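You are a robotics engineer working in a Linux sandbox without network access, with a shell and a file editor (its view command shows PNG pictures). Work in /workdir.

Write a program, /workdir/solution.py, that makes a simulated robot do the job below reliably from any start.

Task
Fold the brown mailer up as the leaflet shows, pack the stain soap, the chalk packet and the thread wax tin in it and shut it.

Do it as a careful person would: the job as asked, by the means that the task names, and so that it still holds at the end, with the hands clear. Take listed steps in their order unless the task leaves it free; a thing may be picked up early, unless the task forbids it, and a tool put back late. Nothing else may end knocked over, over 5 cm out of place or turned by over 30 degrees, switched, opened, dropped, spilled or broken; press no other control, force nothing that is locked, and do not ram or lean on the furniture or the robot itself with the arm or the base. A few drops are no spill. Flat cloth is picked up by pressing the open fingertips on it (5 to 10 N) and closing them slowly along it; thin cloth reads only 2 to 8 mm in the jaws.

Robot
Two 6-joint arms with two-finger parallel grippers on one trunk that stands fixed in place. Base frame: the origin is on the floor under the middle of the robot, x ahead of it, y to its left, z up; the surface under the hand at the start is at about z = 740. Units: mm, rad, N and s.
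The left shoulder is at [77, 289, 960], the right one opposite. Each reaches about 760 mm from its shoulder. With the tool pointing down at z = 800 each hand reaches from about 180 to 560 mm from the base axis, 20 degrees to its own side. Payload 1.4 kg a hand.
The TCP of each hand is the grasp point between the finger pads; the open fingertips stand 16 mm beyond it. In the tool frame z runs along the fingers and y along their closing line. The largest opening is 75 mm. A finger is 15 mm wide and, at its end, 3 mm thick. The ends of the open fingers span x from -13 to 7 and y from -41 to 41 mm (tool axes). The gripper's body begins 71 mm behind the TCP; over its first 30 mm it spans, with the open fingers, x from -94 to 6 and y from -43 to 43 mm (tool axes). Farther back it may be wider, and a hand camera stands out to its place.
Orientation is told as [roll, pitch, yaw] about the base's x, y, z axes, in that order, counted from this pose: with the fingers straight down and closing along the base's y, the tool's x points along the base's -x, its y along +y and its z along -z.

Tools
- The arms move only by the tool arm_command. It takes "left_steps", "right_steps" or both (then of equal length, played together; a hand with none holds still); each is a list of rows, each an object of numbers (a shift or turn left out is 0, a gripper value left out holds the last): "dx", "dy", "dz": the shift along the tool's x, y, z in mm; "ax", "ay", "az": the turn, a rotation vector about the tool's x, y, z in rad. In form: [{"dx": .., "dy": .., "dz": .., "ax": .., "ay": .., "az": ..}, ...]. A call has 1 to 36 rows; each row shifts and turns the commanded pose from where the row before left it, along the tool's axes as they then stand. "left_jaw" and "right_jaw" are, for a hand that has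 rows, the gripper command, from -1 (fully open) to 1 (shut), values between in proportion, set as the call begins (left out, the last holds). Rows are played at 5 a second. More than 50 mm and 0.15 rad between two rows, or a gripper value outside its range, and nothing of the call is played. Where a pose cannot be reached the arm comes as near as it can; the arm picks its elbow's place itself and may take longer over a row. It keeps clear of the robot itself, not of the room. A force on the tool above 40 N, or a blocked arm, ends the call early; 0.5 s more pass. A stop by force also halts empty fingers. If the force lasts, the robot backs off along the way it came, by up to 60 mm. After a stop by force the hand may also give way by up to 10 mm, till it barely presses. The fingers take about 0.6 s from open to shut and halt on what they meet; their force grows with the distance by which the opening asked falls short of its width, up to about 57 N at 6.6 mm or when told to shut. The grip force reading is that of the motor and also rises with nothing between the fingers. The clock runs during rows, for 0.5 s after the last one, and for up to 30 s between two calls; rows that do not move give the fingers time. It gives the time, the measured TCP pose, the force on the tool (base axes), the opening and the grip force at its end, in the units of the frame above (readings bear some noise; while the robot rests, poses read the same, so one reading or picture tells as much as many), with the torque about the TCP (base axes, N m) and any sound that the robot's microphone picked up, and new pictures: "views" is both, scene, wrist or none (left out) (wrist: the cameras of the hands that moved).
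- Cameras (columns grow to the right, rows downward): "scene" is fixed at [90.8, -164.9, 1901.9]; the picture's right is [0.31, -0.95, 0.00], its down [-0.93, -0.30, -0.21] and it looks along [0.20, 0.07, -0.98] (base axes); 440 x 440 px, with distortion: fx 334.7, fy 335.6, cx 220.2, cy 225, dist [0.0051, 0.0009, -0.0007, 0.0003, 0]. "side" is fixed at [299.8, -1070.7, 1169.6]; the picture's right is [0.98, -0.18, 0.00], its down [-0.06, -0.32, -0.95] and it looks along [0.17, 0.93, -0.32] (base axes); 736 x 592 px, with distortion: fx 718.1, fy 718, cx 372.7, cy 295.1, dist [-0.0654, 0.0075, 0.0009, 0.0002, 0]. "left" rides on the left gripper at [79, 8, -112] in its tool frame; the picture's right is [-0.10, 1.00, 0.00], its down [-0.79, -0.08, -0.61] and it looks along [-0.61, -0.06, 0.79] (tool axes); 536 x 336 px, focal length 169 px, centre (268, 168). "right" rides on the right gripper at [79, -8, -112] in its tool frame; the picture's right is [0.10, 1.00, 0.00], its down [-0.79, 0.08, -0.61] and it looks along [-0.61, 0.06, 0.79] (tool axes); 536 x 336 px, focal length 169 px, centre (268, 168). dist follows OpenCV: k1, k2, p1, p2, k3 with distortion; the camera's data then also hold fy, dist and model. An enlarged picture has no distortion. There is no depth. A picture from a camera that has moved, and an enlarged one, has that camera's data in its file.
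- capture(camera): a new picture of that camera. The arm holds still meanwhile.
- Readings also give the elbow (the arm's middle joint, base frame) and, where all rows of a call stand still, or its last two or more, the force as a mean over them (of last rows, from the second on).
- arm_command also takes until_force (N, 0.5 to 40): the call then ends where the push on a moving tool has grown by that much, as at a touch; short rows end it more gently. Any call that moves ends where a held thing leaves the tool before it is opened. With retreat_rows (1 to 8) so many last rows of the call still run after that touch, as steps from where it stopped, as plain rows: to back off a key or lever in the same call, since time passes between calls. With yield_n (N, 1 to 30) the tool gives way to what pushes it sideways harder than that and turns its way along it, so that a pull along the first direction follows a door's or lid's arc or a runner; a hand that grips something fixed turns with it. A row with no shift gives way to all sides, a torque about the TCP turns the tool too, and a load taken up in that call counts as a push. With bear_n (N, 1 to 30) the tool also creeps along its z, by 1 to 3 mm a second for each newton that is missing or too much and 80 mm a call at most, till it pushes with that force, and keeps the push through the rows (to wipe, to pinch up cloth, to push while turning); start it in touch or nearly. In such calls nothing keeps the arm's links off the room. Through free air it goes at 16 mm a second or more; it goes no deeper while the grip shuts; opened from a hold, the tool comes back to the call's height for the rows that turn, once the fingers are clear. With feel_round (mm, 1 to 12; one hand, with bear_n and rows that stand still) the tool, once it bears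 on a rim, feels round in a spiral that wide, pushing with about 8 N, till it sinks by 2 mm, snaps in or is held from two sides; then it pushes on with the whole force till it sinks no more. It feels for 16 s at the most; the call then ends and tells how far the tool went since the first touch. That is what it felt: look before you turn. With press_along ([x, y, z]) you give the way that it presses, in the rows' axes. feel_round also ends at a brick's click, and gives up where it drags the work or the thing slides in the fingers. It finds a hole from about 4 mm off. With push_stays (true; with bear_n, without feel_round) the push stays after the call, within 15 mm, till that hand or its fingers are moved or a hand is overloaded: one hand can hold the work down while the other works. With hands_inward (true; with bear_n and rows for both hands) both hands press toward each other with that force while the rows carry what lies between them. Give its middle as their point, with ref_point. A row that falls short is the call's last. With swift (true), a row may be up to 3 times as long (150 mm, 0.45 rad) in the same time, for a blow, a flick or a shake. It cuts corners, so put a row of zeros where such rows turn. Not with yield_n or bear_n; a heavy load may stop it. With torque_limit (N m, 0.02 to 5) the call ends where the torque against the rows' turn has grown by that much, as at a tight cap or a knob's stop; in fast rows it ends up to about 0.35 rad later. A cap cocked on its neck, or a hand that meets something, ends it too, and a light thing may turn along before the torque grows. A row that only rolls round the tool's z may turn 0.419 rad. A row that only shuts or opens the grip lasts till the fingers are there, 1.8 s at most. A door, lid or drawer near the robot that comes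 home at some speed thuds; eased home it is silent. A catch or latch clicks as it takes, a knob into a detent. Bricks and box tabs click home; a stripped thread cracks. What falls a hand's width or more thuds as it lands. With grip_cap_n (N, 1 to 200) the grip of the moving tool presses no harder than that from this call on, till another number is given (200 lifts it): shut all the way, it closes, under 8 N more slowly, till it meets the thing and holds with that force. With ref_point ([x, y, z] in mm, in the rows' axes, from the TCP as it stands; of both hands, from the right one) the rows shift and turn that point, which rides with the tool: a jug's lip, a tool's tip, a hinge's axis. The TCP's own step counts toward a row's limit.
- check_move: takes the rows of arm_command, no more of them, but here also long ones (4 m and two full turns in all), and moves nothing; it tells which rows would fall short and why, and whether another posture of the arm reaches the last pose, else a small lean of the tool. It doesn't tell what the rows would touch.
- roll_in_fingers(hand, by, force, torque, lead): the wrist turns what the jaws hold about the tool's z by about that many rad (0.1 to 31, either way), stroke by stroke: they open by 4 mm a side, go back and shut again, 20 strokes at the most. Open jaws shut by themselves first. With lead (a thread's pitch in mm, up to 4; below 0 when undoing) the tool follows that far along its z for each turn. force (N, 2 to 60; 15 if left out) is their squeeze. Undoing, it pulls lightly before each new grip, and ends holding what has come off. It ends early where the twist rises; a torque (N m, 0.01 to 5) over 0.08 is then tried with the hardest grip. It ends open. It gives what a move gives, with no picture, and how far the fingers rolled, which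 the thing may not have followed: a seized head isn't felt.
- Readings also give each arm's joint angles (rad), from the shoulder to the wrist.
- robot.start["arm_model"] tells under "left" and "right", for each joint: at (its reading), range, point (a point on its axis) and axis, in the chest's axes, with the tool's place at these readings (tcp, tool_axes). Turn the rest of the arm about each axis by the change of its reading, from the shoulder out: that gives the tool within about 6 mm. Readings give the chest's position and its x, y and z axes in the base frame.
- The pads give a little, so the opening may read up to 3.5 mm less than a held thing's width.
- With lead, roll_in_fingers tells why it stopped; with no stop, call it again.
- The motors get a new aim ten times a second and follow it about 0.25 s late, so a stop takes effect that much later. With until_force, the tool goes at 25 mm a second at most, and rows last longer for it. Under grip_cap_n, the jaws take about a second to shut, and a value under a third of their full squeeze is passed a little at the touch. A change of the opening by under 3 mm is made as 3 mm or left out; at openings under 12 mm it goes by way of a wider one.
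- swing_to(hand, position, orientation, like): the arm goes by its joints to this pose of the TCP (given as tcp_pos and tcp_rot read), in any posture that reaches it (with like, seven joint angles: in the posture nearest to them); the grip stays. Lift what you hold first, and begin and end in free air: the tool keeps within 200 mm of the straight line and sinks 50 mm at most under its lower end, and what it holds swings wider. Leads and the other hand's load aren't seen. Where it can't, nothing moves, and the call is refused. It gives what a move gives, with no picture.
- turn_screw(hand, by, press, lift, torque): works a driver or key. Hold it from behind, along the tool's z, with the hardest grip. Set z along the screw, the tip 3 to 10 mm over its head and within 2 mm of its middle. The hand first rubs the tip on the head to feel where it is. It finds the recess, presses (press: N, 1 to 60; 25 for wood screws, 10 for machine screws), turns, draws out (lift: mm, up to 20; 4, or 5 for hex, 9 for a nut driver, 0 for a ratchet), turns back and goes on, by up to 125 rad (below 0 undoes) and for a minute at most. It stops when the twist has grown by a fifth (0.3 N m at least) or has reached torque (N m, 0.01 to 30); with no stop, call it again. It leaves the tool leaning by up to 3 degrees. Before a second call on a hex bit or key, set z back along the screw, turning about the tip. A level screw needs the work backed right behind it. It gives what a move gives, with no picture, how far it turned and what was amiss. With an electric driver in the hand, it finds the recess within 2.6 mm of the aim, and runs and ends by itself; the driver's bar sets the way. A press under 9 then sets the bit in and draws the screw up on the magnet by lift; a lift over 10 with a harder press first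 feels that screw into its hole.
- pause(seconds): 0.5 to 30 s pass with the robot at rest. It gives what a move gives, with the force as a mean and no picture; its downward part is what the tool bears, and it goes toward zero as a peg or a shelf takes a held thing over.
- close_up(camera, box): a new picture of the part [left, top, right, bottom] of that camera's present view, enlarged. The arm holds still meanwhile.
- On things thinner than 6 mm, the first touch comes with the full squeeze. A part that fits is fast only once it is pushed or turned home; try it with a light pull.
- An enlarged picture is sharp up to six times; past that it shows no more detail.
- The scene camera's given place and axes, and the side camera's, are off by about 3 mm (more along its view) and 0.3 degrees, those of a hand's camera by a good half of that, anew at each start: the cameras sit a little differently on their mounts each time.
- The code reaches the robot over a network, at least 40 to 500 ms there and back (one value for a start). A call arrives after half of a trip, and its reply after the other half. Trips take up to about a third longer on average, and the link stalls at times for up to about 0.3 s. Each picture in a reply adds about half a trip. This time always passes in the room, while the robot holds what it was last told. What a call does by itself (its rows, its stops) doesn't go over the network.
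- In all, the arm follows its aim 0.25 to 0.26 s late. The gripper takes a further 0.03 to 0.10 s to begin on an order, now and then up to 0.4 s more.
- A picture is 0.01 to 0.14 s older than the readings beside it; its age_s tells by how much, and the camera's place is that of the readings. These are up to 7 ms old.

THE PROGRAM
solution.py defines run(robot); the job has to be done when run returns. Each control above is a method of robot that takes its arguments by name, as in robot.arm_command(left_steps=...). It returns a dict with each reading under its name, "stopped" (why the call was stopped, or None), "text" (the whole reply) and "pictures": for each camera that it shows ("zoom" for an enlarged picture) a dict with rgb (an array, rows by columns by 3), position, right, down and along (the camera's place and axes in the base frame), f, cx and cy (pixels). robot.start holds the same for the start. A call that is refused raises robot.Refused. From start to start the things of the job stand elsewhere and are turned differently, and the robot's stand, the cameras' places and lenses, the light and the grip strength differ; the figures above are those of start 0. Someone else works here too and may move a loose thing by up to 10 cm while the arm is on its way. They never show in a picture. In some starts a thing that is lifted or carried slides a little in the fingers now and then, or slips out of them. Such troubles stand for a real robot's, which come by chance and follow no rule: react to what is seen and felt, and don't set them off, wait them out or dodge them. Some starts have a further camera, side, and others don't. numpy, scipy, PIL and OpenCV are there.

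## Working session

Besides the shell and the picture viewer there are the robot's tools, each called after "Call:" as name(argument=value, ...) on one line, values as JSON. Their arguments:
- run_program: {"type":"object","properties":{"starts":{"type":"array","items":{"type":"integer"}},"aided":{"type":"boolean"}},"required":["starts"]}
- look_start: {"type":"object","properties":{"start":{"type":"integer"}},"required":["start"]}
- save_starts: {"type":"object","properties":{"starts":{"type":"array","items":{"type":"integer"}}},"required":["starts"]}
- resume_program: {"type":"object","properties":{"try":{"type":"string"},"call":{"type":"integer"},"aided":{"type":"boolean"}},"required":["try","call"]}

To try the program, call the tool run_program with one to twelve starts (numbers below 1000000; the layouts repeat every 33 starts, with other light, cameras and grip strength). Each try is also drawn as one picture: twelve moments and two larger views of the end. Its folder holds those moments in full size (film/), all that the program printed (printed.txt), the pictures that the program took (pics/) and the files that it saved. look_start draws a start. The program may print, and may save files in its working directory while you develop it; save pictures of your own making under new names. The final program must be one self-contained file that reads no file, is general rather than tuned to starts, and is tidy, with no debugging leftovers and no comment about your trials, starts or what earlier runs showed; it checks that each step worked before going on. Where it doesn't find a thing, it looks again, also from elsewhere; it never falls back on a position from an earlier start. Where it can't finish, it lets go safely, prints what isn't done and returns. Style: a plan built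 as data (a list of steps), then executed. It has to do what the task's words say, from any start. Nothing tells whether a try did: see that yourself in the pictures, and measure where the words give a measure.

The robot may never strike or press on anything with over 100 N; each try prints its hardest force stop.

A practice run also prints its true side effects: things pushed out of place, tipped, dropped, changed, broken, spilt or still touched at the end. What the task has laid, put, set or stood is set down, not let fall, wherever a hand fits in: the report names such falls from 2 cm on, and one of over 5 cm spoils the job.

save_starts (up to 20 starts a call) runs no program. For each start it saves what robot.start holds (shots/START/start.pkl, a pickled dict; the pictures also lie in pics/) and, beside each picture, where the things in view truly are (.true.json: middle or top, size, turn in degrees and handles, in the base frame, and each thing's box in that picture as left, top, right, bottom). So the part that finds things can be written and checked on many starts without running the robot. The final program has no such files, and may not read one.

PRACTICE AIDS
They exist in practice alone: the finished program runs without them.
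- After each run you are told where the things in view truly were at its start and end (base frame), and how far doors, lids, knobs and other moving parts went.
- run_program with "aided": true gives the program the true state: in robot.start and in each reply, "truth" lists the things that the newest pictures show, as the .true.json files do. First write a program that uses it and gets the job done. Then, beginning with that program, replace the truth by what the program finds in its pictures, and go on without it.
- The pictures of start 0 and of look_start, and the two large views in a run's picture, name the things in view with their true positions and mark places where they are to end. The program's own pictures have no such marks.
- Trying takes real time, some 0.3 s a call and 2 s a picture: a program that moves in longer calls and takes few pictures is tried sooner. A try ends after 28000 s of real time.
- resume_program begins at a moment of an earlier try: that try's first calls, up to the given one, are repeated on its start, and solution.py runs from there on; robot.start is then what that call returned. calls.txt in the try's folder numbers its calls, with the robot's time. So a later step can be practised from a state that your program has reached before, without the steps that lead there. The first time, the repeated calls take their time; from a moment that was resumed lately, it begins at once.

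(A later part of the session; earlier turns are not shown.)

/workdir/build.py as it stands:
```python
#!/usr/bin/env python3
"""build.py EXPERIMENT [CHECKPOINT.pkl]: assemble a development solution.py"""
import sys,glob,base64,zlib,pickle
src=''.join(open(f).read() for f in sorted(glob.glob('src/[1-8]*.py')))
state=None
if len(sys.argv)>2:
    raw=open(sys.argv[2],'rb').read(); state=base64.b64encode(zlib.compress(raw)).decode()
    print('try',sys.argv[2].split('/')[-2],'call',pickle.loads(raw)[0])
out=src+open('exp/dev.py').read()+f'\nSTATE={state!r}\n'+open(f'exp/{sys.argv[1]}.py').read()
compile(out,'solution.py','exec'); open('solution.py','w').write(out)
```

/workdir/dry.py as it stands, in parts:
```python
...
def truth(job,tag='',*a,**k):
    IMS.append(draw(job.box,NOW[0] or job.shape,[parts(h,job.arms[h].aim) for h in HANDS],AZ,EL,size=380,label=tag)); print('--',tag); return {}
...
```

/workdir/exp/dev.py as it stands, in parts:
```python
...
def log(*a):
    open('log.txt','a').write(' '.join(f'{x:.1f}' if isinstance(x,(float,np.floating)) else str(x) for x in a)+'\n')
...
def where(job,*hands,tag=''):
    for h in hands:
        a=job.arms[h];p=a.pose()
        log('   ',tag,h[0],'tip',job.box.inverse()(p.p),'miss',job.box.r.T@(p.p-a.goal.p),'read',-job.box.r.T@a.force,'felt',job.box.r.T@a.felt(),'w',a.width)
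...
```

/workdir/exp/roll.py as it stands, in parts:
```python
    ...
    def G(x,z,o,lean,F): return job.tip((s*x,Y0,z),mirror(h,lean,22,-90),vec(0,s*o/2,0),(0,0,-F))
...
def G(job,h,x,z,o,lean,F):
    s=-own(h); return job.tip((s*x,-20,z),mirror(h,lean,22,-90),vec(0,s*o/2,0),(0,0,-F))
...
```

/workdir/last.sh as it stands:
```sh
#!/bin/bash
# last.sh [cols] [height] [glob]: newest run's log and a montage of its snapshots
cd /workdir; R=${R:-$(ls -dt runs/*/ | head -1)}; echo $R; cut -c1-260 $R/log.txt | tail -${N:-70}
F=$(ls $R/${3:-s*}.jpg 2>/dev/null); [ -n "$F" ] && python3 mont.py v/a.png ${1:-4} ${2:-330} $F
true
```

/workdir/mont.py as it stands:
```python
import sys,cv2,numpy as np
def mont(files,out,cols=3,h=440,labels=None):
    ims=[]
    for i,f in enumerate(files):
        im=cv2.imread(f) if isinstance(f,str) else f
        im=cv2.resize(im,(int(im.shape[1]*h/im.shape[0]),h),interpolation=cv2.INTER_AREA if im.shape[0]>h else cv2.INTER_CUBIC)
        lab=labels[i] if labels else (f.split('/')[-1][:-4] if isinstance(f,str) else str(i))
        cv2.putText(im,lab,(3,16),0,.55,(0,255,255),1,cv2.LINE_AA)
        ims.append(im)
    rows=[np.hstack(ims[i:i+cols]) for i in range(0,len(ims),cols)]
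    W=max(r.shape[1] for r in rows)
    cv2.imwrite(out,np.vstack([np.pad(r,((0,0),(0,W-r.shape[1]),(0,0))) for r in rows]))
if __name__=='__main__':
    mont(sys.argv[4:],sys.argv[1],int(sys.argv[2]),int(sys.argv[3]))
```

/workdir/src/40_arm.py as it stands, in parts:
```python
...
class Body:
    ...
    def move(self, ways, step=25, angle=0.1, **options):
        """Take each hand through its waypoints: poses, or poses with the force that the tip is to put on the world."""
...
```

```bash
cd /workdir; R=runs/048_start14/ ./last.sh 4 380; cat runs/048_start14/printed.txt | tail -30; cat src/30_vision.py
```

```text
runs/048_start14/
    misses (5 -0 2) (0 -3 -1) (-2 -1 3) (-2 -0 0) (-1 0 -2) (1 -0 0) (0 -0 1) (0 -2 -0) (1 -2 2)
[279] up: front=87 back=82 Lfe=84 Rfe=90 Lbe=79 Rbe=91 Ltop=1 Router=90 Rtop=36 Rinner=8 lid=-12 | ? Linner,Lwing,tuck | ([413.0, -5.0, 742.0], -90.0, 0)
     r tip [ 65.5 -22.1 119.1] miss [ 0.6 -2.1  2.3] read [-2.   1.  -2.1] felt [-2.   1.3 -2.7] w 0.0
    misses (0 2 2) (-1 3 1) (1 3 1)
[286] z73: front=87 back=80 Lfe=84 Rfe=90 Lbe=79 Rbe=93 Router=89 Rtop=70 Rinner=24 lid=-8 | ? Ltop,Linner,Lwing,tuck | ([413.0, -5.0, 742.0], -90.0, 0)
    misses (-4 -0 2) (-2 -1 -0)
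[294] press: front=87 back=92 Lfe=84 Rfe=90 Lbe=79 Rbe=90 Ltop=1 Router=89 Rtop=74 Rinner=22 lid=-8 | ? Linner,Rwing,tuck | ([413.0, -5.0, 741.0], -89.0, 0)
     l tip [-110.1   15.8   55.6] miss [-1.8  0.5 -1.4] read [ 1.8 -1.1 -6.6] felt [-0.1 -0.8 -5.1] w 0.0
checkpoint z73 at call 294
    misses (2 3 -0)
[296] z58: front=87 back=92 Lfe=84 Rfe=90 Lbe=80 Rbe=90 Ltop=1 Router=89 Rtop=75 Rinner=37 lid=-8 | ? Linner,Rwing,tuck | ([413.0, -5.0, 741.0], -90.0, 0)
    misses (0 1 1)
[298] z46: front=87 back=92 Lfe=84 Rfe=90 Lbe=80 Rbe=90 Ltop=1 Router=90 Rtop=85 Rinner=40 lid=-8 | ? Linner,Rwing,tuck | ([413.0, -5.0, 741.0], -90.0, 0)
    misses (-1 -1 3)
[300] z36: front=87 back=92 Lfe=84 Rfe=90 Lbe=81 Rbe=90 Ltop=1 Router=90 Rtop=98 Rinner=41 lid=-8 | ? Linner,Rwing,tuck | ([412.0, -3.0, 741.0], -90.0, 0)
    misses (-2 -2 1)
[303] z30: front=87 back=93 Lfe=84 Rfe=90 Lbe=83 Rbe=90 Ltop=1 Router=90 Rtop=98 Rinner=55 lid=-10 | ? Linner,Rwing,tuck | ([412.0, -2.0, 741.0], -91.0, 0)
     r tip [ 89.  -21.7  29.7] miss [-2.5 -1.7  0.8] read [-2.5  3.5 -4.3] felt [-0.3  0.5 -4.3] w 28.8
checkpoint z30 at call 303
[305] o20: front=87 back=92 Lfe=84 Rfe=90 Lbe=84 Rbe=90 Ltop=1 Router=89 Rtop=98 Rinner=64 lid=-8 | ? Linner,Rwing,tuck | ([412.0, -1.0, 741.0], -91.0, 0)
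[308] squeeze: front=87 back=92 Lfe=84 Rfe=90 Lbe=84 Rbe=90 Ltop=1 Router=90 Rtop=92 Rinner=72 lid=-8 | ? Linner,Rwing,tuck | ([412.0, -1.0, 741.0], -91.0, 0)
[309] tab: front=87 Lfe=84 Rfe=90 Lbe=84 Rbe=90 Ltop=1 Router=90 Rtop=91 Rinner=72
     r tip [ 90.6 -21.6  29.3] miss [-9.4 -1.6 -0.7] read [-0.9 -2.9 -7.1] felt [ 1.   0.5 -4.3] w 21.1
[312] open: front=87 back=90 Lfe=84 Rfe=90 Lbe=85 Rbe=90 Ltop=1 Router=89 Rtop=91 Rinner=69 lid=-5 | ? Linner,Rwing,tuck | ([412.0, -1.0, 742.0], -90.0, 0)
checkpoint squeezed at call 312


# ---------------------------------------------------------------- pictures

class View:
    """A picture with its camera."""

    def __init__(self, picture, pose=None):
        self.rgb = picture["rgb"]
        self.focal = vec(picture["f"], picture.get("fy", picture["f"]))
        self.centre = vec(picture["cx"], picture["cy"]) - 0.5
        self.dist = picture.get("dist")
        u, _, v = np.linalg.svd(np.array([picture[k] for k in ("right", "down", "along")], float).T)
        self.pose = pose or Pose(picture["position"], u @ v)
        self.smooth = cv2.GaussianBlur(self.rgb.astype(np.float32), (0, 0), 0.7)

    def project(self, points, pose=None):
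        d = (pose or self.pose).inverse()(points)
        xy = d[..., :2] / np.maximum(d[..., 2:], 1)
        if self.dist is not None:
            k1, k2, p1, p2, k3 = self.dist
            x, y = xy[..., 0], xy[..., 1]
            r2 = np.minimum(x * x + y * y, 2)
            k = 1 + k1 * r2 + k2 * r2 ** 2 + k3 * r2 ** 3
            xy = np.stack([x * k + 2 * p1 * x * y + p2 * (r2 + 2 * x * x),
                           y * k + p1 * (r2 + 2 * y * y) + 2 * p2 * x * y], -1)
        return xy * self.focal + self.centre

    def inside(self, uv, margin=4):
        h, w = self.rgb.shape[:2]
        return ((uv > margin) & (uv < vec(w, h) - 1 - margin)).all(-1)

    def sample(self, uv, image=None):
        uv = uv.astype(np.float32)
        return cv2.remap(self.smooth if image is None else image, uv[..., 0], uv[..., 1], cv2.INTER_LINEAR)


def chroma(rgb):
    """Log ratios of red and of blue to green."""
    logs = np.log(rgb + 4.0)
    return logs[..., 0] - logs[..., 1], logs[..., 2] - logs[..., 1]


def is_card(rgb):
    red, blue = chroma(rgb)
    return (red > -0.03) & (red < 0.36) & (blue < -0.12) & (blue > -0.6) & (rgb[..., 1] > 28)


def is_cloth(rgb):
    red, blue = chroma(rgb)
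    return (red < -0.25) & (blue < -0.1) & (red < blue)


class TableMap:
    """A picture laid out on a level plane; rows run along x and columns along y."""

    def __init__(self, view, height, cell, low=(60, -760), high=(1000, 760)):
        self.cell, self.low = cell, vec(*low)
        xs, ys = np.meshgrid(*(np.arange(a, b, cell) for a, b in zip(low, high)), indexing="ij")
        self.points = np.stack([xs, ys, np.full_like(xs, height)], -1).astype(float)
        uv = view.project(self.points)
        self.rgb, self.seen = view.sample(uv), view.inside(uv, 1)

    def cells(self, points):
        """(column, row) of points."""
        return ((np.asarray(points)[..., :2] - self.low) / self.cell)[..., ::-1]


def search_blank(view):
    """The rough pose of the flat blank, and the share of it that is seen as card."""
    plan = TableMap(view, TABLE + CARD, 5.0)
    card = is_card(plan.rgb) & plan.seen
    evidence = np.pad(card - 1.0 * (is_cloth(plan.rgb) & plan.seen), 75).astype(np.float32)
    best = (-np.inf, None, 0)
    for yaw in range(0, 360, 4):
        shape = np.zeros((151, 151), np.uint8)
        for panel in PANELS.values():
            corners = np.array(panel[3]) @ turn(Z, yaw)[:2, :2].T / plan.cell + 75
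            cv2.fillPoly(shape, [np.round(corners[:, ::-1] * 16).astype(np.int32)], 1, shift=4)
        template = 2.0 * shape - cv2.dilate(shape, np.ones((9, 9), np.uint8))
        _, score, _, (col, row) = cv2.minMaxLoc(cv2.matchTemplate(evidence, template.astype(np.float32), cv2.TM_CCORR))
        if score > best[0]:
            share = (evidence[row:row + 151, col:col + 151][shape > 0] > 0).mean()
            best = (score, on_table(*plan.points[row, col, :2], yaw), share)
    return best[1:]


def image_normals(view, points, normals, tangents):
    uv = view.project(points)
    t = view.project(points + tangents) - uv
    n = np.stack([-t[:, 1], t[:, 0]], 1) / (np.linalg.norm(t, axis=1)[:, None] + 1e-9)
    return uv, n * np.sign(((view.project(points + normals) - uv) * n).sum(1))[:, None]


def peak_offsets(strength, steps):
    """Place and height of each row's peak."""
    i = np.clip(strength.argmax(1), 1, strength.shape[1] - 2)
    a, b, c = (strength[np.arange(len(i)), i + k] for k in (-1, 0, 1))
    return steps[i] + (steps[1] - steps[0]) * np.clip(0.5 * (a - c) / np.minimum(a - 2 * b + c, -1e-3), -1, 1), b


def fit_to_blank(view, blank, reach, spread=(15, 0.1)):
    """Move the view's camera till the flat blank's rim lies on its picture.

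    Returns the number of rim points that agree and the information matrix of the camera's pose.
    """
    points, normals = blank(BLANK_RIM[0]), BLANK_RIM[1] @ blank.r.T
    start, scale = view.pose, np.repeat(spread, 3)
    for span in [r for r in (25, 18, 12, 8, 5, 3, 2, 2) if r <= reach]:
        uv, n = image_normals(view, points, normals, np.cross(normals, Z))
        steps = np.arange(-span - 3, span + 3.01, 0.5)
        profile = view.sample(uv[:, None] + steps[None, :, None] * n[:, None])
        border = is_card(profile[:, :-12]) & is_cloth(profile[:, 12:])
        offset, height = peak_offsets((profile[:, 5:-7, 0] - profile[:, 7:-5, 0]) * border, steps[6:-6])
        ok = (height > 5) & view.inside(uv) & (view.pose.inverse()(points)[:, 2] > 20)
        found = (uv + offset[:, None] * n)[ok]

        def misses(twist):
            pose = view.pose.nudged(twist)
            return np.r_[((view.project(points[ok], pose) - found) * n[ok]).sum(1), start.twist_to(pose) / scale]

        fit = least_squares(misses, np.zeros(6), loss="cauchy", f_scale=max(0.4, span / 5),
                            x_scale=np.repeat((300, 1), 3))
        view.pose = view.pose.nudged(fit.x)
    return int((np.abs(fit.fun[:-6]) < 0.6).sum()), fit.jac.T @ fit.jac


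RIMS = {name: rim_samples(panel[3], 5) for name, panel in PANELS.items()}


def corners(name, pose, height):
    return pose([(x, y, height) for x, y in PANELS[name][3]])


def silhouette(view, poses):
    mask = np.zeros(view.rgb.shape[:2], np.uint8)
    for name, pose in poses.items():
        for height in (0, CARD / 2, CARD):
            uv = np.clip(view.project(corners(name, pose, height)), -4000, 4000)
            cv2.fillPoly(mask, [np.round(uv * 16).astype(np.int32)], 1, shift=4)
    return mask


def outline_points(view, poses):
    """The points of the panels' rims that bound the mailer's picture: panel -> (points, picture normals)."""
    mask, found = silhouette(view, poses), {}
    for name, (points, normals) in RIMS.items():
        pose = poses[name]
        uv, n = image_normals(view, pose(points), normals @ pose.r.T, np.cross(normals, Z) @ pose.r.T)
        upper = view.project(pose(points + CARD * Z))
        top = ((upper - uv) * n).sum(1) > 0
        uv = np.where(top[:, None], upper, uv)
        free = view.inside(uv) & ~view.sample(uv[:, None] + vec(2.5, 5)[:, None] * n[:, None], mask).any(1)
        if free.any():
            found[name] = ((points + top[:, None] * CARD * Z)[free], n[free])
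    return found


def border_offsets(view, uv, n, span):
    """How far along the normals card meets cloth, and where it does so at all."""
    steps = np.arange(-span - 3, span + 3.01, 0.5)
    profile = view.sample(uv[:, None] + steps[None, :, None] * n[:, None])
    border = is_card(profile[:, :-12]) & is_cloth(profile[:, 12:])
    offset, height = peak_offsets((profile[:, 5:-7, 0] - profile[:, 7:-5, 0]) * border, steps[6:-6])
    return offset, (height > 5) & view.inside(uv)


def fit_mailer(view, box, angles, loose=(), reach=18):
    """Move the mailer, and turn its loose creases, till its outline lies on the picture."""
    def state(x):
        return on_table(*x[:3]), {**angles, **dict(zip(loose, x[3:]))}

    x = first = np.r_[box.p[:2], box.yaw, [angles.get(name, 0) for name in loose]]
    for span in [r for r in (40, 28, 18, 12, 8, 5, 3, 2) if r <= reach]:
        rim = outline_points(view, panel_poses(*state(x)))
        n = np.concatenate([normals for _, normals in rim.values()])

        def places(x):
            poses = panel_poses(*state(x))
            return view.project(np.concatenate([poses[name](points) for name, (points, _) in rim.items()]))

        uv = places(x)
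        offset, ok = border_offsets(view, uv, n, span)
        found = uv + offset[:, None] * n
        fit = least_squares(lambda x: np.r_[((places(x) - found) * n).sum(1)[ok], (x - first) / 20], x,
                            loss="cauchy", f_scale=max(0.5, span / 5), max_nfev=8)
        x = fit.x
    return (*state(x), (np.abs(fit.fun[:ok.sum()]) < 1).sum() / len(ok))
```

View /workdir/v/a.png

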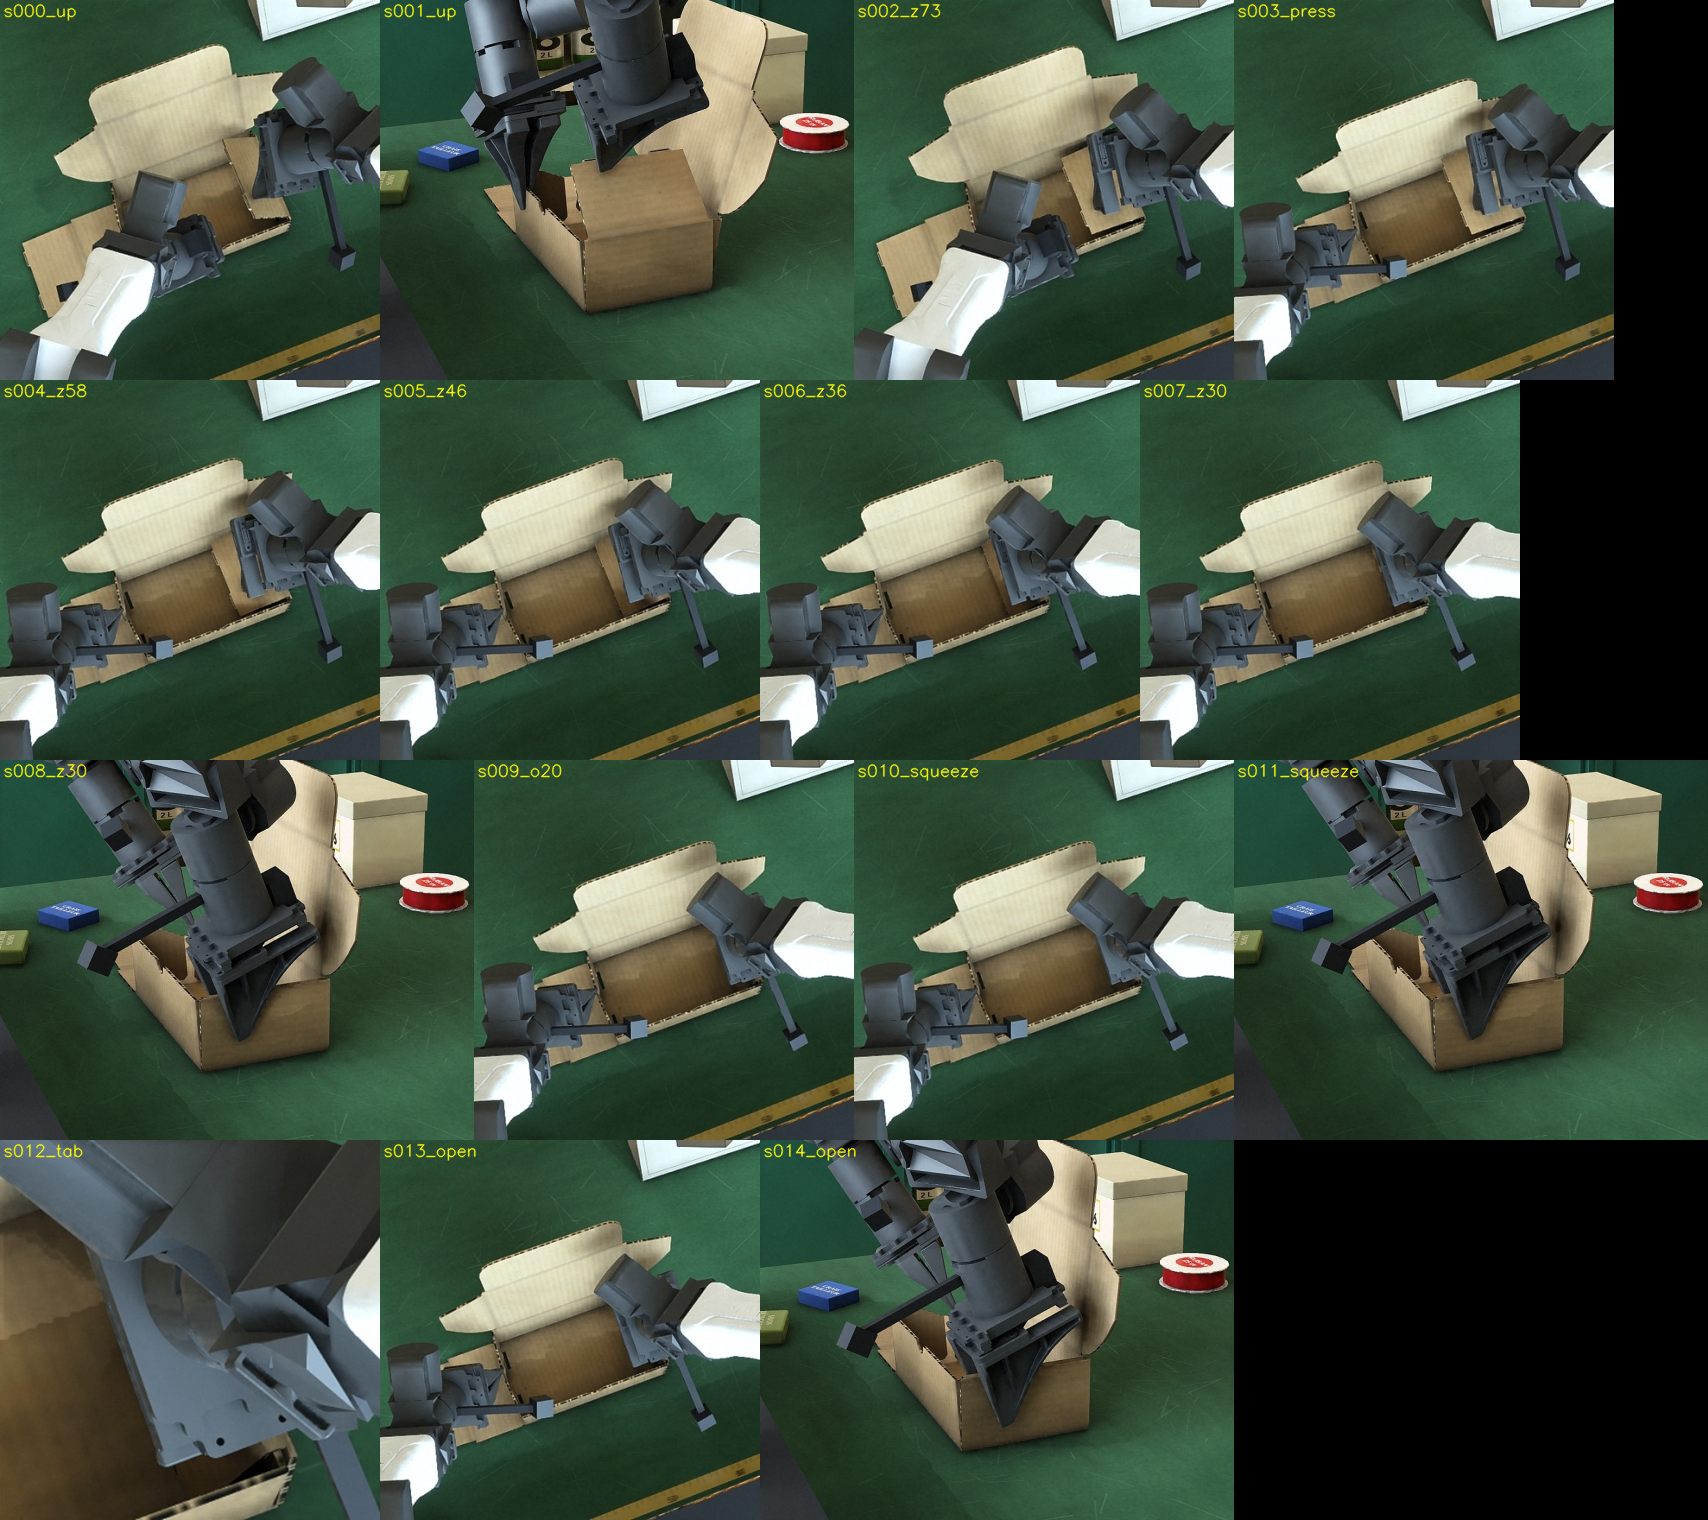

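```bash
cd /workdir; cut -c1-220 runs/047_start14/log.txt | tail -22; tail -32 runs/047_start14/solution.py | cut -c1-220 | grep -v STATE; cat exp/ears.py exp/walls.py; cat dry.py
```

```text
    misses (5 -1 1) (-1 -5 -2) (-2 -0 2) (-2 2 2) (-1 0 -2) (1 0 0) (0 -1 1) (0 -2 -1) (1 -2 2)
[279] up: front=87 back=82 Lfe=84 Rfe=90 Lbe=79 Rbe=91 Ltop=1 Router=90 Rtop=36 Rinner=8 lid=-12 | ? Linner,Lwing,tuck | ([413.0, -5.0, 742.0], -90.0, 0)
     r tip [ 66.2 -21.6 118.6] miss [ 1.3 -1.6  1.9] read [-2.1  0.3 -2.5] felt [-2.3  1.  -3.3] w 0.0
    misses (-1 2 2) (-0 2 1) (1 2 1) (1 2 1) (1 2 3) (0 2 3) (1 2 2)
[291] z30: front=87 back=81 Lfe=84 Rfe=89 Lbe=79 Rbe=89 Ltop=1 Router=89 Rtop=66 Rinner=91 | ? Linner,lid,Lwing,Rwing,tuck | ([413.0, -5.0, 742.0], -90.0, 0)
     r tip [ 92.5 -18.   30.8] miss [1.  2.  1.8] read [-3.9  3.5 -4.2] felt [-1.3  0.2 -5.6] w 29.0
checkpoint z30 at call 291
    misses (-4 -2 1) (-2 0 -1)
[299] press: front=87 back=92 Lfe=84 Rfe=89 Lbe=77 Rbe=90 Ltop=1 Router=89 Rtop=66 Rinner=91 lid=-6 | ? Linner,Rwing,tuck | ([412.0, -5.0, 741.0], -90.0, 0)
     l tip [-112.1   13.6   54.1] miss [-3.8 -1.7 -2.9] read [ 1.1 -0.2 -7.4] felt [ 0.6 -0.2 -5.3] w 0.0
checkpoint pressed at call 299
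[301] o20: front=87 back=92 Lfe=84 Rfe=90 Lbe=80 Rbe=90 Ltop=1 Router=89 Rtop=68 Rinner=101 lid=-6 | ? Linner,Rwing,tuck | ([412.0, -3.0, 741.0], -90.0, 0)
[304] squeeze: front=87 back=92 Lfe=84 Rfe=90 Lbe=81 Rbe=90 Ltop=1 Router=90 Rtop=69 Rinner=111 lid=-8 | ? Linner,Rwing,tuck | ([412.0, -1.0, 741.0], -90.0, 0)
     r tip [ 96.4 -23.5  25. ] miss [-3.6 -3.5 -5. ] read [-0.1 -1.8 -4.7] felt [-0.1 -0.1 -5.2] w 8.5
[307] open: front=87 back=92 Lfe=84 Rfe=90 Lbe=82 Rbe=90 Ltop=1 Router=89 Rtop=62 Rinner=102 lid=-8 | ? Linner,Rwing,tuck | ([412.0, -1.0, 741.0], -90.0, 0)
checkpoint squeezed at call 307
    b.move({h:[G(job,h,88,30,20,0,3)]},jaws={h:20},rest=1); truth(job,'o20',side=False)
    b.move({h:[G(job,h,100,30,0,0,4)]},jaws={h:0},rest=3); truth(job,'squeeze'); where(job,h)
    b.move({h:[G(job,h,100,30,0,0,0)]},jaws={h:40},rest=3); truth(job,'open')
def unhold(job,o):
    b=job.body; p=job.arms[o].goal; b.move({o:[p]},step=5); b.grip(o,40); b.move({o:[p.shifted(-60*p.r[:,2])]})
def press_ear(job,h,F=6):
    b=job.body; r=mirror(h,-22,28,-170); a0=job.shape['back']; s=-own(h)
    def P(a,F,up=0):
        p=panel_poses(Pose(),{**job.shape,'back':a})[h+' back ear']((145*s,61.5+57+up,1.5))
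        return job.tip(p,r,force=-F*Z)
    b.move({h:[job.tip((150*s,-40,130),r),P(a0,0,35)]},jaws={h:0},step=40,angle=.13)
    b.follow(h,[P(a0,0,20),P(a0,0,10)])
    b.move({h:[P(a0,0,0),P((a0+90)/2,2),P(91,4),P(92,F)]},step=5); believe(job,truth(job,'press',side=False),back=90); where(job,h)
def lid_back(job,to=-35):
    b=job.body; h='left'; r=mirror(h,-22,28,-170); a0=job.shape['back']
    def P(a,F,up=0):
        p=panel_poses(Pose(),{**job.shape,'back':a})['left back ear']((-145,61.5+57+up,1.5))
        return job.tip(p,r,force=-F*Z)
    b.move({h:[job.tip((-190,-20,130),r),P(a0,0,35)]},jaws={h:0},step=40,angle=.13)
    b.follow(h,[P(a0,0,20),P(a0,0,10)])
    b.move({h:[P(a0,0,0),P((a0+90)/2,2),P(91,4),P(92,14)]},step=5); believe(job,truth(job,'press',side=False),back=90); where(job,h)
    h='right'; R=lambda a:pointing(-20,np.interp(a,[-50,25],[48,56]),-Y)
    def U(a,F,off=3): return job.against('lid',(40,240,CARD+off),{'lid':a},R(a),(0,0,0),-F)
    a0=job.shape['lid']
    b.move({h:[job.tip((170,-30,170),R(-50)),U(a0,0,45)]},jaws={h:0},step=40,angle=.13)
    b.follow(h,[U(a0,0,15)]+[U(a,1.3) for a in range(15,to-1,-10)],step=15); truth(job,'lid'); where(job,h,'left')
    b.move({h:[U(a,0,8) for a in range(to,16,10)]+[U(20,0,30),job.tip((170,-30,170),R(-50))]},step=20); believe(job,truth(job,'lidrel',side=False),lid=-5)
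    b.move({'left':[P(90,0),P(90,0,25),job.tip((-190,-20,130),r)]}); believe(job,truth(job,'free',side=False))
def experiment(job):
    roll(job,'right'); checkpoint(job,'z30'); unhold(job,'left'); press_ear(job,'left'); checkpoint(job,'pressed'); squeeze(job,'right'); checkpoint(job,'squeezed')
def dry(job):
    believe(job,{},front=77,back=83,lid=-8,Lfe=85,Rfe=88,Rbe=88,Lbe=80); hold_wall(job,'right',88); start_flap(job,'right'); experiment(job)
def cam(az): return turn(Z,az)@X
def mirror(hand,lx,ly,az):
    s=-own(hand); return pointing(s*lx,ly,cam(az)*vec(s,1,1))
def carry(job,goal):
    b=job.body;h='left'; a=job.shape['front']; r=pointing(12,90-a,-X)
    spot=panel_poses(Pose(),job.shape)['front']((-45,-100,1.5))
    b.move({h:[job.tip((-220,-20,200),r),job.tip(spot-90*r[:,2],r)]},jaws={h:40},step=40,angle=.13)
    b.move({h:[job.tip(spot,r)]},step=15); where(job,h)
    b.grip(h,0,grip_cap_n=25); truth(job,'pinch'); where(job,h)
    start=job.box; W=[]
    for p in slide_path(start,goal,wrap(goal.yaw-start.yaw)):
        job.box=p; W.append(job.tip(spot,r,force=-2*Z))
    b.move({h:W},step=12); where(job,h)
    b.move({h:[job.tip(spot,r)]}); b.grip(h,40); b.move({h:[job.tip(spot-90*r[:,2],r),job.tip((-220,-60,160),r)]},grip_cap_n=200)
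def ear(job,h,which,top=150,wait=0):
    b=job.body; s=-own(h); name=f'{h} {which} ear'; k=1 if which=='back' else -1
    T={'back':([-48,-48,-46,-45],[-2,15,32,40],[-80,-105,-130,-150],44,14),'front':([-28,-30,-35,-42],[24,22,12,2],[-160,-165,-160,-168],47,14)}[which]
    R=lambda a:mirror(h,*(np.interp(a,[-6,35,80,145],t) for t in T[:3]))
    def U(a,F,off=6):
        pose=panel_poses(Pose(),{**job.shape,name:a})[name]
        return expect(job.tip(pose((s*(100+T[3]),k*(61.5+T[4]),-off)),R(a),force=F*pose.r[:,2]),**{SHORT(name):min(a,150)})
    a0=job.shape.get(name,0); p=U(a0,0,20)
    b.move({h:[p[0].shifted(job.box.r@vec(s*50,0,25))]},jaws={h:0},step=40,angle=.13)
    b.frame=job.box; b.follow(h,[p,U(a0,0,13)])
    b.follow(h,[U(a0,.3)]+[U(a,1.2) for a in range(10,41,10)]); truth(job,'40',side=False); where(job,h)
    b.follow(h,[U(a,1.4) for a in range(50,91,10)]); truth(job,'90',side=False); where(job,h)
    b.follow(h,[U(a,1.6) for a in range(100,top+1,10)]); truth(job,'top'); where(job,h)
    if wait: b.robot.pause(seconds=wait)
    p=U(75,0,22)
    b.move({h:[U(a,0) for a in range(150,79,-10)]+[p,p[0].shifted(-50*p[0].r[:,2])]},step=15); believe(job,truth(job,'rel',side=False),**{SHORT(name):82})
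def ears(job,h):
    o=other(h); s=-own(h)
    job.body.move({o:[job.tip((-260*s,-20,140),mirror(h,31,7,-60))]},step=40,angle=.13)
    job.hold(o,(-155*s,-10),mirror(h,31,7,-60),22)
    ear(job,h,'back'); job.body.move({h:[job.tip((200*s,-90,120),mirror(h,-25,22,-150))]},step=40,angle=.13); ear(job,h,'front')
    job.body.move({h:[job.tip((260*s,-20,140),mirror(h,-31,7,-120))]},step=40,angle=.13); job.withdraw(o)
def experiment(job):
    job.withdraw('left'); job.body.move({'right':[job.tip((260,-20,140),mirror('right',-31,7,-120))]},step=40,angle=.13)
    ears(job,'left'); job.park(); believe(job,truth(job,'ears')); log(job.locate(),job.box.p,job.box.yaw)
    checkpoint(job,'ears')
def dry(job):
    believe(job,{},front=76,back=72,lid=26,Lfe=-8,Rfe=83,Rbe=82); ears(job,'left'); job.park()
def chain(a):
    lid=np.interp(a,[0,14,26,40,140],[10,25,40,45,46])
    return {'back':a,'lid':lid,'tuck':3}
def front_wall(job):
    b=job.body;h="right";X0=42
    job.hold('left',(-12,28),pointing(14,-25,-X),25)
    finger=vec(0,-15,0); r=pointing(-5,6,-X)
    b.move({h:[job.tip((X0,-145,80),r,finger)]},jaws={h:30},step=40,angle=.13)
    job.catch(h,(X0,-130.5),Y,r,finger)
    E=lambda a,ac,al,out=0:job.against('front',(X0,-132-out,0),{'front':a},r,finger,ac,al)
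    b.move({h:[job.tip((X0,-131,0),r,finger,(0,9,-4))]})
    b.move({h:[E(4,2,9),E(14,3,9),E(30,4,7)]},step=2)
    b.move({h:[E(30,0,0),E(5,0,0,10)]},step=8); believe(job,truth(job,'set',side=False),front=6)
    r=pointing(-8,25,-X)
    def U(a,F=4.5,pre=3):
        s=8+max(0,min(a,90)-60)/5; k=np.radians(min(a-65,0))
        return job.against('front',(X0,-130.5+s*np.cos(k),s*np.sin(k)),{'front':a},r,finger,F,pre)
    b.move({h:[job.tip((X0,-138,0),r,finger,-2*Z),U(6,0,1),U(8,1.5,5),U(20,4,5),U(35,4.5,3)]},step=3)
    b.move({h:[U(a,4.3,2.5) for a in range(48,149,10)]},step=8); truth(job,'at150',side=False)
    b.robot.pause(seconds=15)
    b.move({h:[U(a,0,0) for a in range(140,59,-10)]},step=10); believe(job,{},front=83)
    job.withdraw(h); job.withdraw('left'); believe(job,truth(job,'front',side=False))
def back_wall(job):
    b=job.body;h="left";X0=-10
    finger=vec(5,20,0); r=pointing(28,-10,-X)
    b.move({h:[job.tip((X0,335,80),r,finger)]},jaws={h:40},step=40,angle=.13)
    job.hold('right',(0,-12),pointing(0,25,-Y),25)
    where(job,'right'); job.catch(h,(X0,313),-Y,r,finger,5)
    def U(a,lid,F,pre,out=0): return job.against('tuck',(X0,313+out,0),{'back':a,'lid':lid,'tuck':min(lid/3,6)},r,finger,F,pre)
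    b.move({h:[U(0,0,-4,8),U(0,0,-1,8)]})
    b.move({h:[U(1,1,.5,7),U(3,3,1,7),U(6,6,1.2,7),U(10,11,1.5,7),U(12,15,1.3,6.5),U(11,27,1.3,6.5),U(10,38,1.3,6.5)]},step=5)
    b.move({h:[U(10,38,0,2),U(6,28,0,1,3),U(2,16,0,0,8),U(0,4,0,0,15)]},step=10); believe(job,truth(job,'gap',side=False),lid=10)
    job.withdraw('right',90); job.hold('right',(215,0),pointing(0,32,-Y),22)
    R=lambda a:pointing(np.interp(a,[0,90],[28,25]),np.interp(a,[0,40,80,140],[-30,-30,-35,-15]),-X)
    def V(a,F,pre,s=32):
        c=chain(a); t=sum(c.values()); k=np.radians(min(t-60,0))
        return job.against('tuck',(X0,313-s*np.cos(k),s*np.sin(k)),c,R(a),finger,F,pre)
    b.move({h:[job.tip((X0,325,5),R(0),finger),job.tip((X0,300,3),R(0),finger,-2*Y)]},step=8)
    b.move({h:[V(a,1.3,np.interp(a,[2,20],[2,.3])) for a in (2,5,10,15,20,25,30,35,40)]},step=10)
    b.move({h:[V(a,1.3,.3) for a in range(45,101,5)]},step=15); truth(job,'v115',side=False)
    b.move({h:[V(a,0,0) for a in range(95,34,-10)]+[V(35,0,0,-25),V(30,0,0,-45)]},step=25); where(job,'right'); believe(job,truth(job,'rel',side=False),back=46,lid=22,tuck=1)
    R=lambda a:pointing(np.interp(a,[45,145],[38,20]),np.interp(a,[45,145],[-62,-15]),-X)
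    def W(a,F,pre,off=2,d=38): return job.against('lid',(20,130+d,-off),{'back':a,'lid':22},R(a),(0,0,0),F,pre)
    a0=job.shape['back']
    b.move({h:[job.tip((0,260,150),pointing(33,-40,-X)),W(a0-10,0,0,30,50),W(a0-8,0,0,10)]},jaws={h:0},step=30,angle=.13); truth(job,'behind',side=False)
    b.move({h:[W(a,np.interp(a,[a0,a0+40],[.5,2.7]),1) for a in range(int(a0),156,10)]},step=10); truth(job,'w150'); where(job,'right','left')
    b.robot.pause(seconds=15)
    b.move({h:[W(a,0,0) for a in range(145,64,-10)]+[W(65,0,0,30,40),job.tip((-20,220,140),pointing(33,-35,-X))]},step=20); believe(job,{},back=83)
    job.withdraw('right'); believe(job,truth(job,'back'))
def clear(job):
    job.body.move({'left':[job.tip((-200,260,200),pointing(10,-5,-X))]},step=40,angle=.13); job.park()
def dry(job):
    front_wall(job); back_wall(job); clear(job)
def experiment(job):
    back_wall(job); clear(job); believe(job,truth(job,'end')); log(job.locate(),job.box.p,job.box.yaw); checkpoint(job,'walls')
#!/usr/bin/env python3
"""dry.py EXP [x y yaw] : run exp's dry(job) with ideal arms; report self-avoid gaps and clearances; draw v/d.png"""
import os,sys,traceback
os.chdir('/workdir'); exec(open('tools/off.py').read()); exec(open('exp/dev.py').read()); STATE=None
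def log(*a): pass
exec(open('tools/geo.py').read())
class Fake:
    start=start(14); n=0
    def pause(s,**k): return s.start
job=Job(Fake()); job.box=on_table(*map(float,sys.argv[2:5])) if len(sys.argv)>4 else None
DRY=True; EXPECT={}; KEEP=[]; OPEN={h:75 for h in HANDS}; IMS=[]; LIM=float(os.environ.get('LIM',8)); AZ=float(os.environ.get('AZ',-20)); EL=float(os.environ.get('EL',30)); TAG=['']; QUIET=[False]
_against=Job.against
def against(self,panel,spot,angles,*a,**k):
    w=_against(self,panel,spot,angles,*a,**k); EXPECT[id(w[0])]={**self.shape,**angles}; KEEP.append(w); return w
Job.against=against
def expect(w,**angles):
    EXPECT[id(w[0])]={**job.shape,**{LONG[k]:v for k,v in angles.items()}}; KEEP.append(w); return w
NOW=[None]
def move(self,ways,step=25,angle=.1,jaws=None,**o):
    OPEN.update(jaws or {}); tracks={}; bad=0
    for h,W in ways.items():
        a=self.arms[h]; T=tracks[h]=[]; pose,push,q=a.goal,a.push,a.aim; A0=NOW[0] or dict(job.shape)
        for w in W:
            g,f=w if isinstance(w,tuple) else (w,np.zeros(3)); A1=EXPECT.get(id(g)); P=between(pose,[g],max(step,15),angle)
            for i,p in enumerate(P):
                t=(i+1)/len(P); F=push+(f-push)*t; q2=a.solve(p,q,F)
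                if q2 is None:
                    q2=a.solve(p,q,F,margin=-1); bad=bad+1; bad<2 and print('   !! UNREACHABLE',h,TAG[0],job.box.inverse()(p.p),None if q2 is None else np.degrees(q2))
                q=q if q2 is None else q2
                T.append((q,q+a.torques(q,F)/a.STIFFNESS,None if A1 is None else {k:A0.get(k,0)*(1-t)+A1.get(k,0)*t for k in PANELS}))
            pose,push=g,f; A0=A1 or A0
        a.goal,a.push=pose,push
    worst=np.full(3,999.); C={}; J=99
    for i in range(max(map(len,tracks.values()))):
        S={h:tracks[h][min(i,len(tracks[h])-1)] if h in tracks else (self.arms[h].aim,self.arms[h].sent,None) for h in HANDS}
        worst=np.minimum(worst,self_gaps(self.arms,{h:S[h][1] for h in HANDS},OPEN)); A={}
        if any(np.abs(S[h][1]-S[h][0]).max()>.05 for h in HANDS): worst=np.minimum(worst,self_gaps(self.arms,{h:S[h][1 if h in tracks else 0] for h in HANDS},OPEN))
        for h in tracks:
            if S[h][2]: A.update({k:v for k,v in S[h][2].items() if abs(v-job.shape.get(k,0))>1e-6}); NOW[0]=S[h][2]
        A={**job.shape,**A} if any(S[h][2] for h in tracks) else (NOW[0] or job.shape)
        if any(S[h][2] for h in tracks): NOW[0]=A
        for h in HANDS:
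            a=self.arms[h]
            if h in tracks: J=min(J,np.degrees(np.minimum(S[h][1]-a.low,a.high-S[h][1]).min()))
            for k,g in clearances(parts(h,S[h][0]),job.box,A,LIM).items():
                if (h in tracks or NOW[0]) and not (k[0] in ('f+','f-') and h not in tracks and np.linalg.norm(a.push)>9 and k[1] in ('table','floor','left outer','right outer')): C[(h[0],)+k]=min(g,C.get((h[0],)+k,99))
    for h in tracks: a=self.arms[h]; a.q=a.aim=tracks[h][-1][0]; a.sent=tracks[h][-1][1]
    if not QUIET[0]: print(f'{TAG[0]:9s}',''.join(h[0] for h in ways),'arms %.0f body %.0f J %.0f |'%(worst[0],worst[1:].min(),J),' '.join(f"{h}:{p}/{SHORT(n)}={g:.0f}" for (h,p,n),g in C.items() if not (p in ("f+","f-") and n=="table" and g>-3)))
    TAG[0]=''
def parts(h,q):
    a=job.arms[h]; fix=a.true(q,weight=a.weight(q)-a.torques(q,a.push))*a.nominal(q).inverse(); return {k:fix(v) for k,v in hand_points(a,q,OPEN[h]).items()}
Body.move=move
Body.grip=lambda s,h,o,**k:OPEN.update({h:o})
Body.follow=lambda s,h,W,step=10,jaws=None,**k:move(s,{h:W},step,jaws=jaws)
Arm.pose=lambda s:s.goal if hasattr(s,'goal') else s.true(s.q)
def truth(job,tag='',*a,**k):
    IMS.append(draw(job.box,NOW[0] or job.shape,[parts(h,job.arms[h].aim) for h in HANDS],AZ,EL,size=380,label=tag)); print('--',tag); return {}
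zoom=lambda job,tag,*a,**k:truth(job,tag)
def believe(job,A,**want): job.shape.update({LONG[k]:v for k,v in want.items()}); NOW[0]=None
where=lambda *a,**k:None
checkpoint=lambda *a:None
Job.locate=lambda *a,**k:1
exec(open(f'exp/{sys.argv[1]}.py').read())
QUIET[0]=True; _b=job.box; job.box=on_table(2000,0,0); job.park(); job.box=_b; QUIET[0]=False
try: dry(job)
except Exception: traceback.print_exc()
if IMS:
    while len(IMS)%4: IMS.append(IMS[0]*0)
    cv2.imwrite('v/d.png',np.vstack([np.hstack(IMS[i:i+4]) for i in range(0,len(IMS),4)]))
```

```bash
cd /workdir; sed -i '/^def experiment/,$d' exp/roll.py; cat > exp/tab.py <<'EOF'
exec_roll=None
EOF
cat exp/roll.py > exp/tab.py; cat >> exp/tab.py <<'EOF'
def experiment(job):
    b=job.body; h='right'
    b.move({h:[G(job,h,100,42,0,0,0)]},step=5)
    b.move({h:[G(job,h,100,42,0,0,0)]},jaws={h:0},rest=5,grip_cap_n=12); truth(job,'sq12',side=False); where(job,h); log(b.reply['right_grip_force'])
    for F in (10,18,25):
        b.move({h:[G(job,h,100,40,0,0,F)]},rest=2); truth(job,f'F{F}',side=False); where(job,h)
    b.move({h:[G(job,h,100,30,0,0,0)]},jaws={h:40},rest=3); truth(job,'open'); where(job,h)
EOF
./build.py tab runs/047_start14/ck_squeezed.pkl
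```

```text
try 047_start14 call 307
```

Call:
resume_program(try="047_start14", call=307, aided=true)

```text
start 14: the program ran to its end; ended at 595 s after 12 calls; force stops 0; side effects: order box right side is still touched; order box right inner is still touched; picture: runs/049_start14/film.png
truly, at the start (base frame, mm): brown mailer middle [464.0, -52.0, 741.0], turned 4.0 degrees; stain soap middle [251.0, 278.0, 749.0], turned -108.0 degrees; brown mailer inside top [464.0, -48.0, 743.0], turned 4.0 degrees; chalk packet middle [346.0, 364.0, 748.0], turned -63.0 degrees; thread wax tin middle [315.0, -324.0, 748.0], turned 17.0 degrees; brown mailer left lid wing middle [334.0, 131.0, 741.0], turned to 0.0 degrees (shut 90.0, open 0.0); brown mailer left front ear middle [343.0, -154.0, 741.0], turned to -0.0 degrees (shut 90.0, open 0.0); brown mailer left back ear middle [331.0, 35.0, 741.0], turned to 0.0 degrees (shut 90.0, open 0.0); brown mailer left wall top middle [288.0, -63.0, 741.0], turned to 0.0 degrees (shut 90.0, open 0.0); brown mailer left outer wall middle [326.0, -60.0, 741.0], turned to 0.0 degrees (shut 90.0, open 0.0); brown mailer left inner wall middle [251.0, -65.0, 741.0], turned to 0.0 degrees (shut 90.0, open 0.0); brown mailer lid middle [452.0, 138.0, 741.0], turned to -0.0 degrees (shut 90.0, open 0.0); brown mailer tuck flap middle [446.0, 229.0, 741.0], turned to -0.0 degrees (shut 90.0, open 0.0); brown mailer back wall middle [458.0, 44.0, 741.0], turned to -0.0 degrees (shut 90.0, open 0.0); brown mailer front wall middle [470.0, -147.0, 741.0], turned to 0.0 degrees (shut 90.0, open 0.0); brown mailer right lid wing middle [570.0, 146.0, 741.0], turned to 0.0 degrees (shut 90.0, open 0.0)
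truly, at the end (base frame, mm): brown mailer middle [408.0, -24.0, 742.0], turned -88.0 degrees; stain soap middle [251.0, 278.0, 749.0], turned -108.0 degrees; brown mailer inside top [412.0, -24.0, 743.0], turned -88.0 degrees; chalk packet middle [346.0, 364.0, 748.0], turned -63.0 degrees; thread wax tin middle [315.0, -324.0, 748.0], turned 17.0 degrees; brown mailer right front ear middle [372.0, -126.0, 778.0], turned to 89.3 degrees (shut 90.0, open 0.0); brown mailer left outer wall middle [405.0, 114.0, 742.0], turned to 0.0 degrees (shut 90.0, open 0.0); brown mailer right inner wall middle [411.0, -108.0, 785.0], turned to 100.6 degrees (shut 90.0, open 0.0); brown mailer right outer wall middle [411.0, -128.0, 776.0], turned to 88.7 degrees (shut 90.0, open 0.0); brown mailer left wall top middle [403.0, 151.0, 742.0], turned to 0.7 degrees (shut 90.0, open 0.0); brown mailer left front ear middle [367.0, 77.0, 778.0], turned to 84.0 degrees (shut 90.0, open 0.0); brown mailer left back ear middle [443.0, 82.0, 777.0], turned to 77.4 degrees (shut 90.0, open 0.0); brown mailer right wall top middle [411.0, -126.0, 813.0], turned to 53.2 degrees (shut 90.0, open 0.0); brown mailer left inner wall middle [402.0, 189.0, 742.0], turned to -0.1 degrees (shut 90.0, open 0.0); brown mailer right back ear middle [448.0, -124.0, 777.0], turned to 89.4 degrees (shut 90.0, open 0.0); brown mailer front wall middle [342.0, -26.0, 776.0], turned to 82.0 degrees (shut 90.0, open 0.0)
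truly, parts that move: brown mailer left lid wing turns from 90 (shut) to 0 (open) degrees: 0 at the start, 0 to 0 on the way, 0 at the end; brown mailer left front ear turns from 90 (shut) to 0 (open) degrees: -0 at the start, -0 to 84.5 on the way, 84 at the end; brown mailer left back ear turns from 90 (shut) to 0 (open) degrees: 0 at the start, 0 to 81.7 on the way, 77.4 at the end; brown mailer left wall top turns from 90 (shut) to 0 (open) degrees: 0 at the start, 0 to 0.9 on the way, 0.7 at the end; brown mailer left outer wall turns from 90 (shut) to 0 (open) degrees: 0 at the start, 0 to 0.2 on the way, 0 at the end; brown mailer left inner wall turns from 90 (shut) to 0 (open) degrees: 0 at the start, -0.1 to 0 on the way, -0.1 at the end; brown mailer lid turns from 90 (shut) to 0 (open) degrees: -0 at the start, -0 to -0 on the way, -0 at the end; brown mailer tuck flap turns from 90 (shut) to 0 (open) degrees: -0 at the start, -0 to -0 on the way, -0 at the end
```

```bash
cd /workdir; ./last.sh 4 380
```

```text
runs/049_start14/
[310] sq12: front=86 back=92 Lfe=84 Rfe=90 Lbe=82 Rbe=90 Ltop=1 Router=90 Rtop=62 Rinner=118 lid=-8 | ? Linner,Rwing,tuck | ([414.0, -3.0, 742.0], -90.0, 0)
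     r tip [100.7 -21.5  38.2] miss [ 0.7 -1.5 -3.8] read [-0.5 -0.2  0. ] felt [-0.8 -0.  -1.8] w 8.5
35.5
[312] F10: front=86 back=92 Lfe=84 Rfe=90 Lbe=82 Rbe=90 Ltop=1 Router=90 Rtop=62 Rinner=118 lid=-8 | ? Linner,Rwing,tuck | ([414.0, -3.0, 741.0], -90.0, 0)
     r tip [ 99.4 -21.5  38.3] miss [-0.6 -1.5 -1.7] read [ -0.8  -0.4 -12.4] felt [ -0.7   0.3 -12.8] w 8.5
[314] F18: front=86 back=92 Lfe=84 Rfe=90 Lbe=82 Rbe=90 Ltop=1 Router=90 Rtop=62 Rinner=118 lid=-8 | ? Linner,Rwing,tuck | ([414.0, -3.0, 741.0], -90.0, 0)
     r tip [100.4 -22.5  37.5] miss [ 0.4 -2.5 -2.5] read [ -0.8  -0.1 -22. ] felt [ -0.5   0.1 -20.3] w 8.5
[316] F25: front=86 back=92 Lfe=84 Rfe=90 Lbe=82 Rbe=90 Ltop=1 Router=90 Rtop=62 Rinner=118 lid=-8 | ? Linner,Rwing,tuck | ([414.0, -3.0, 741.0], -90.0, 0)
     r tip [101.8 -24.5  34.1] miss [ 1.8 -4.5 -5.9] read [  1.4  -1.5 -27.4] felt [ -0.3  -0.4 -25.9] w 8.5
[319] open: front=82 back=84 Lfe=84 Rfe=89 Lbe=77 Rbe=89 Ltop=1 Router=89 Rtop=53 Rinner=101 | ? lid,Lwing,Rwing,tuck | ([408.0, -24.0, 742.0], -88.0, 0)
     r tip [109.5 -39.    6.4] miss [  9.5 -19.  -23.6] read [ 0.4 -1.1  2.2] felt [-0.1 -1.1  9.7] w 39.8
```

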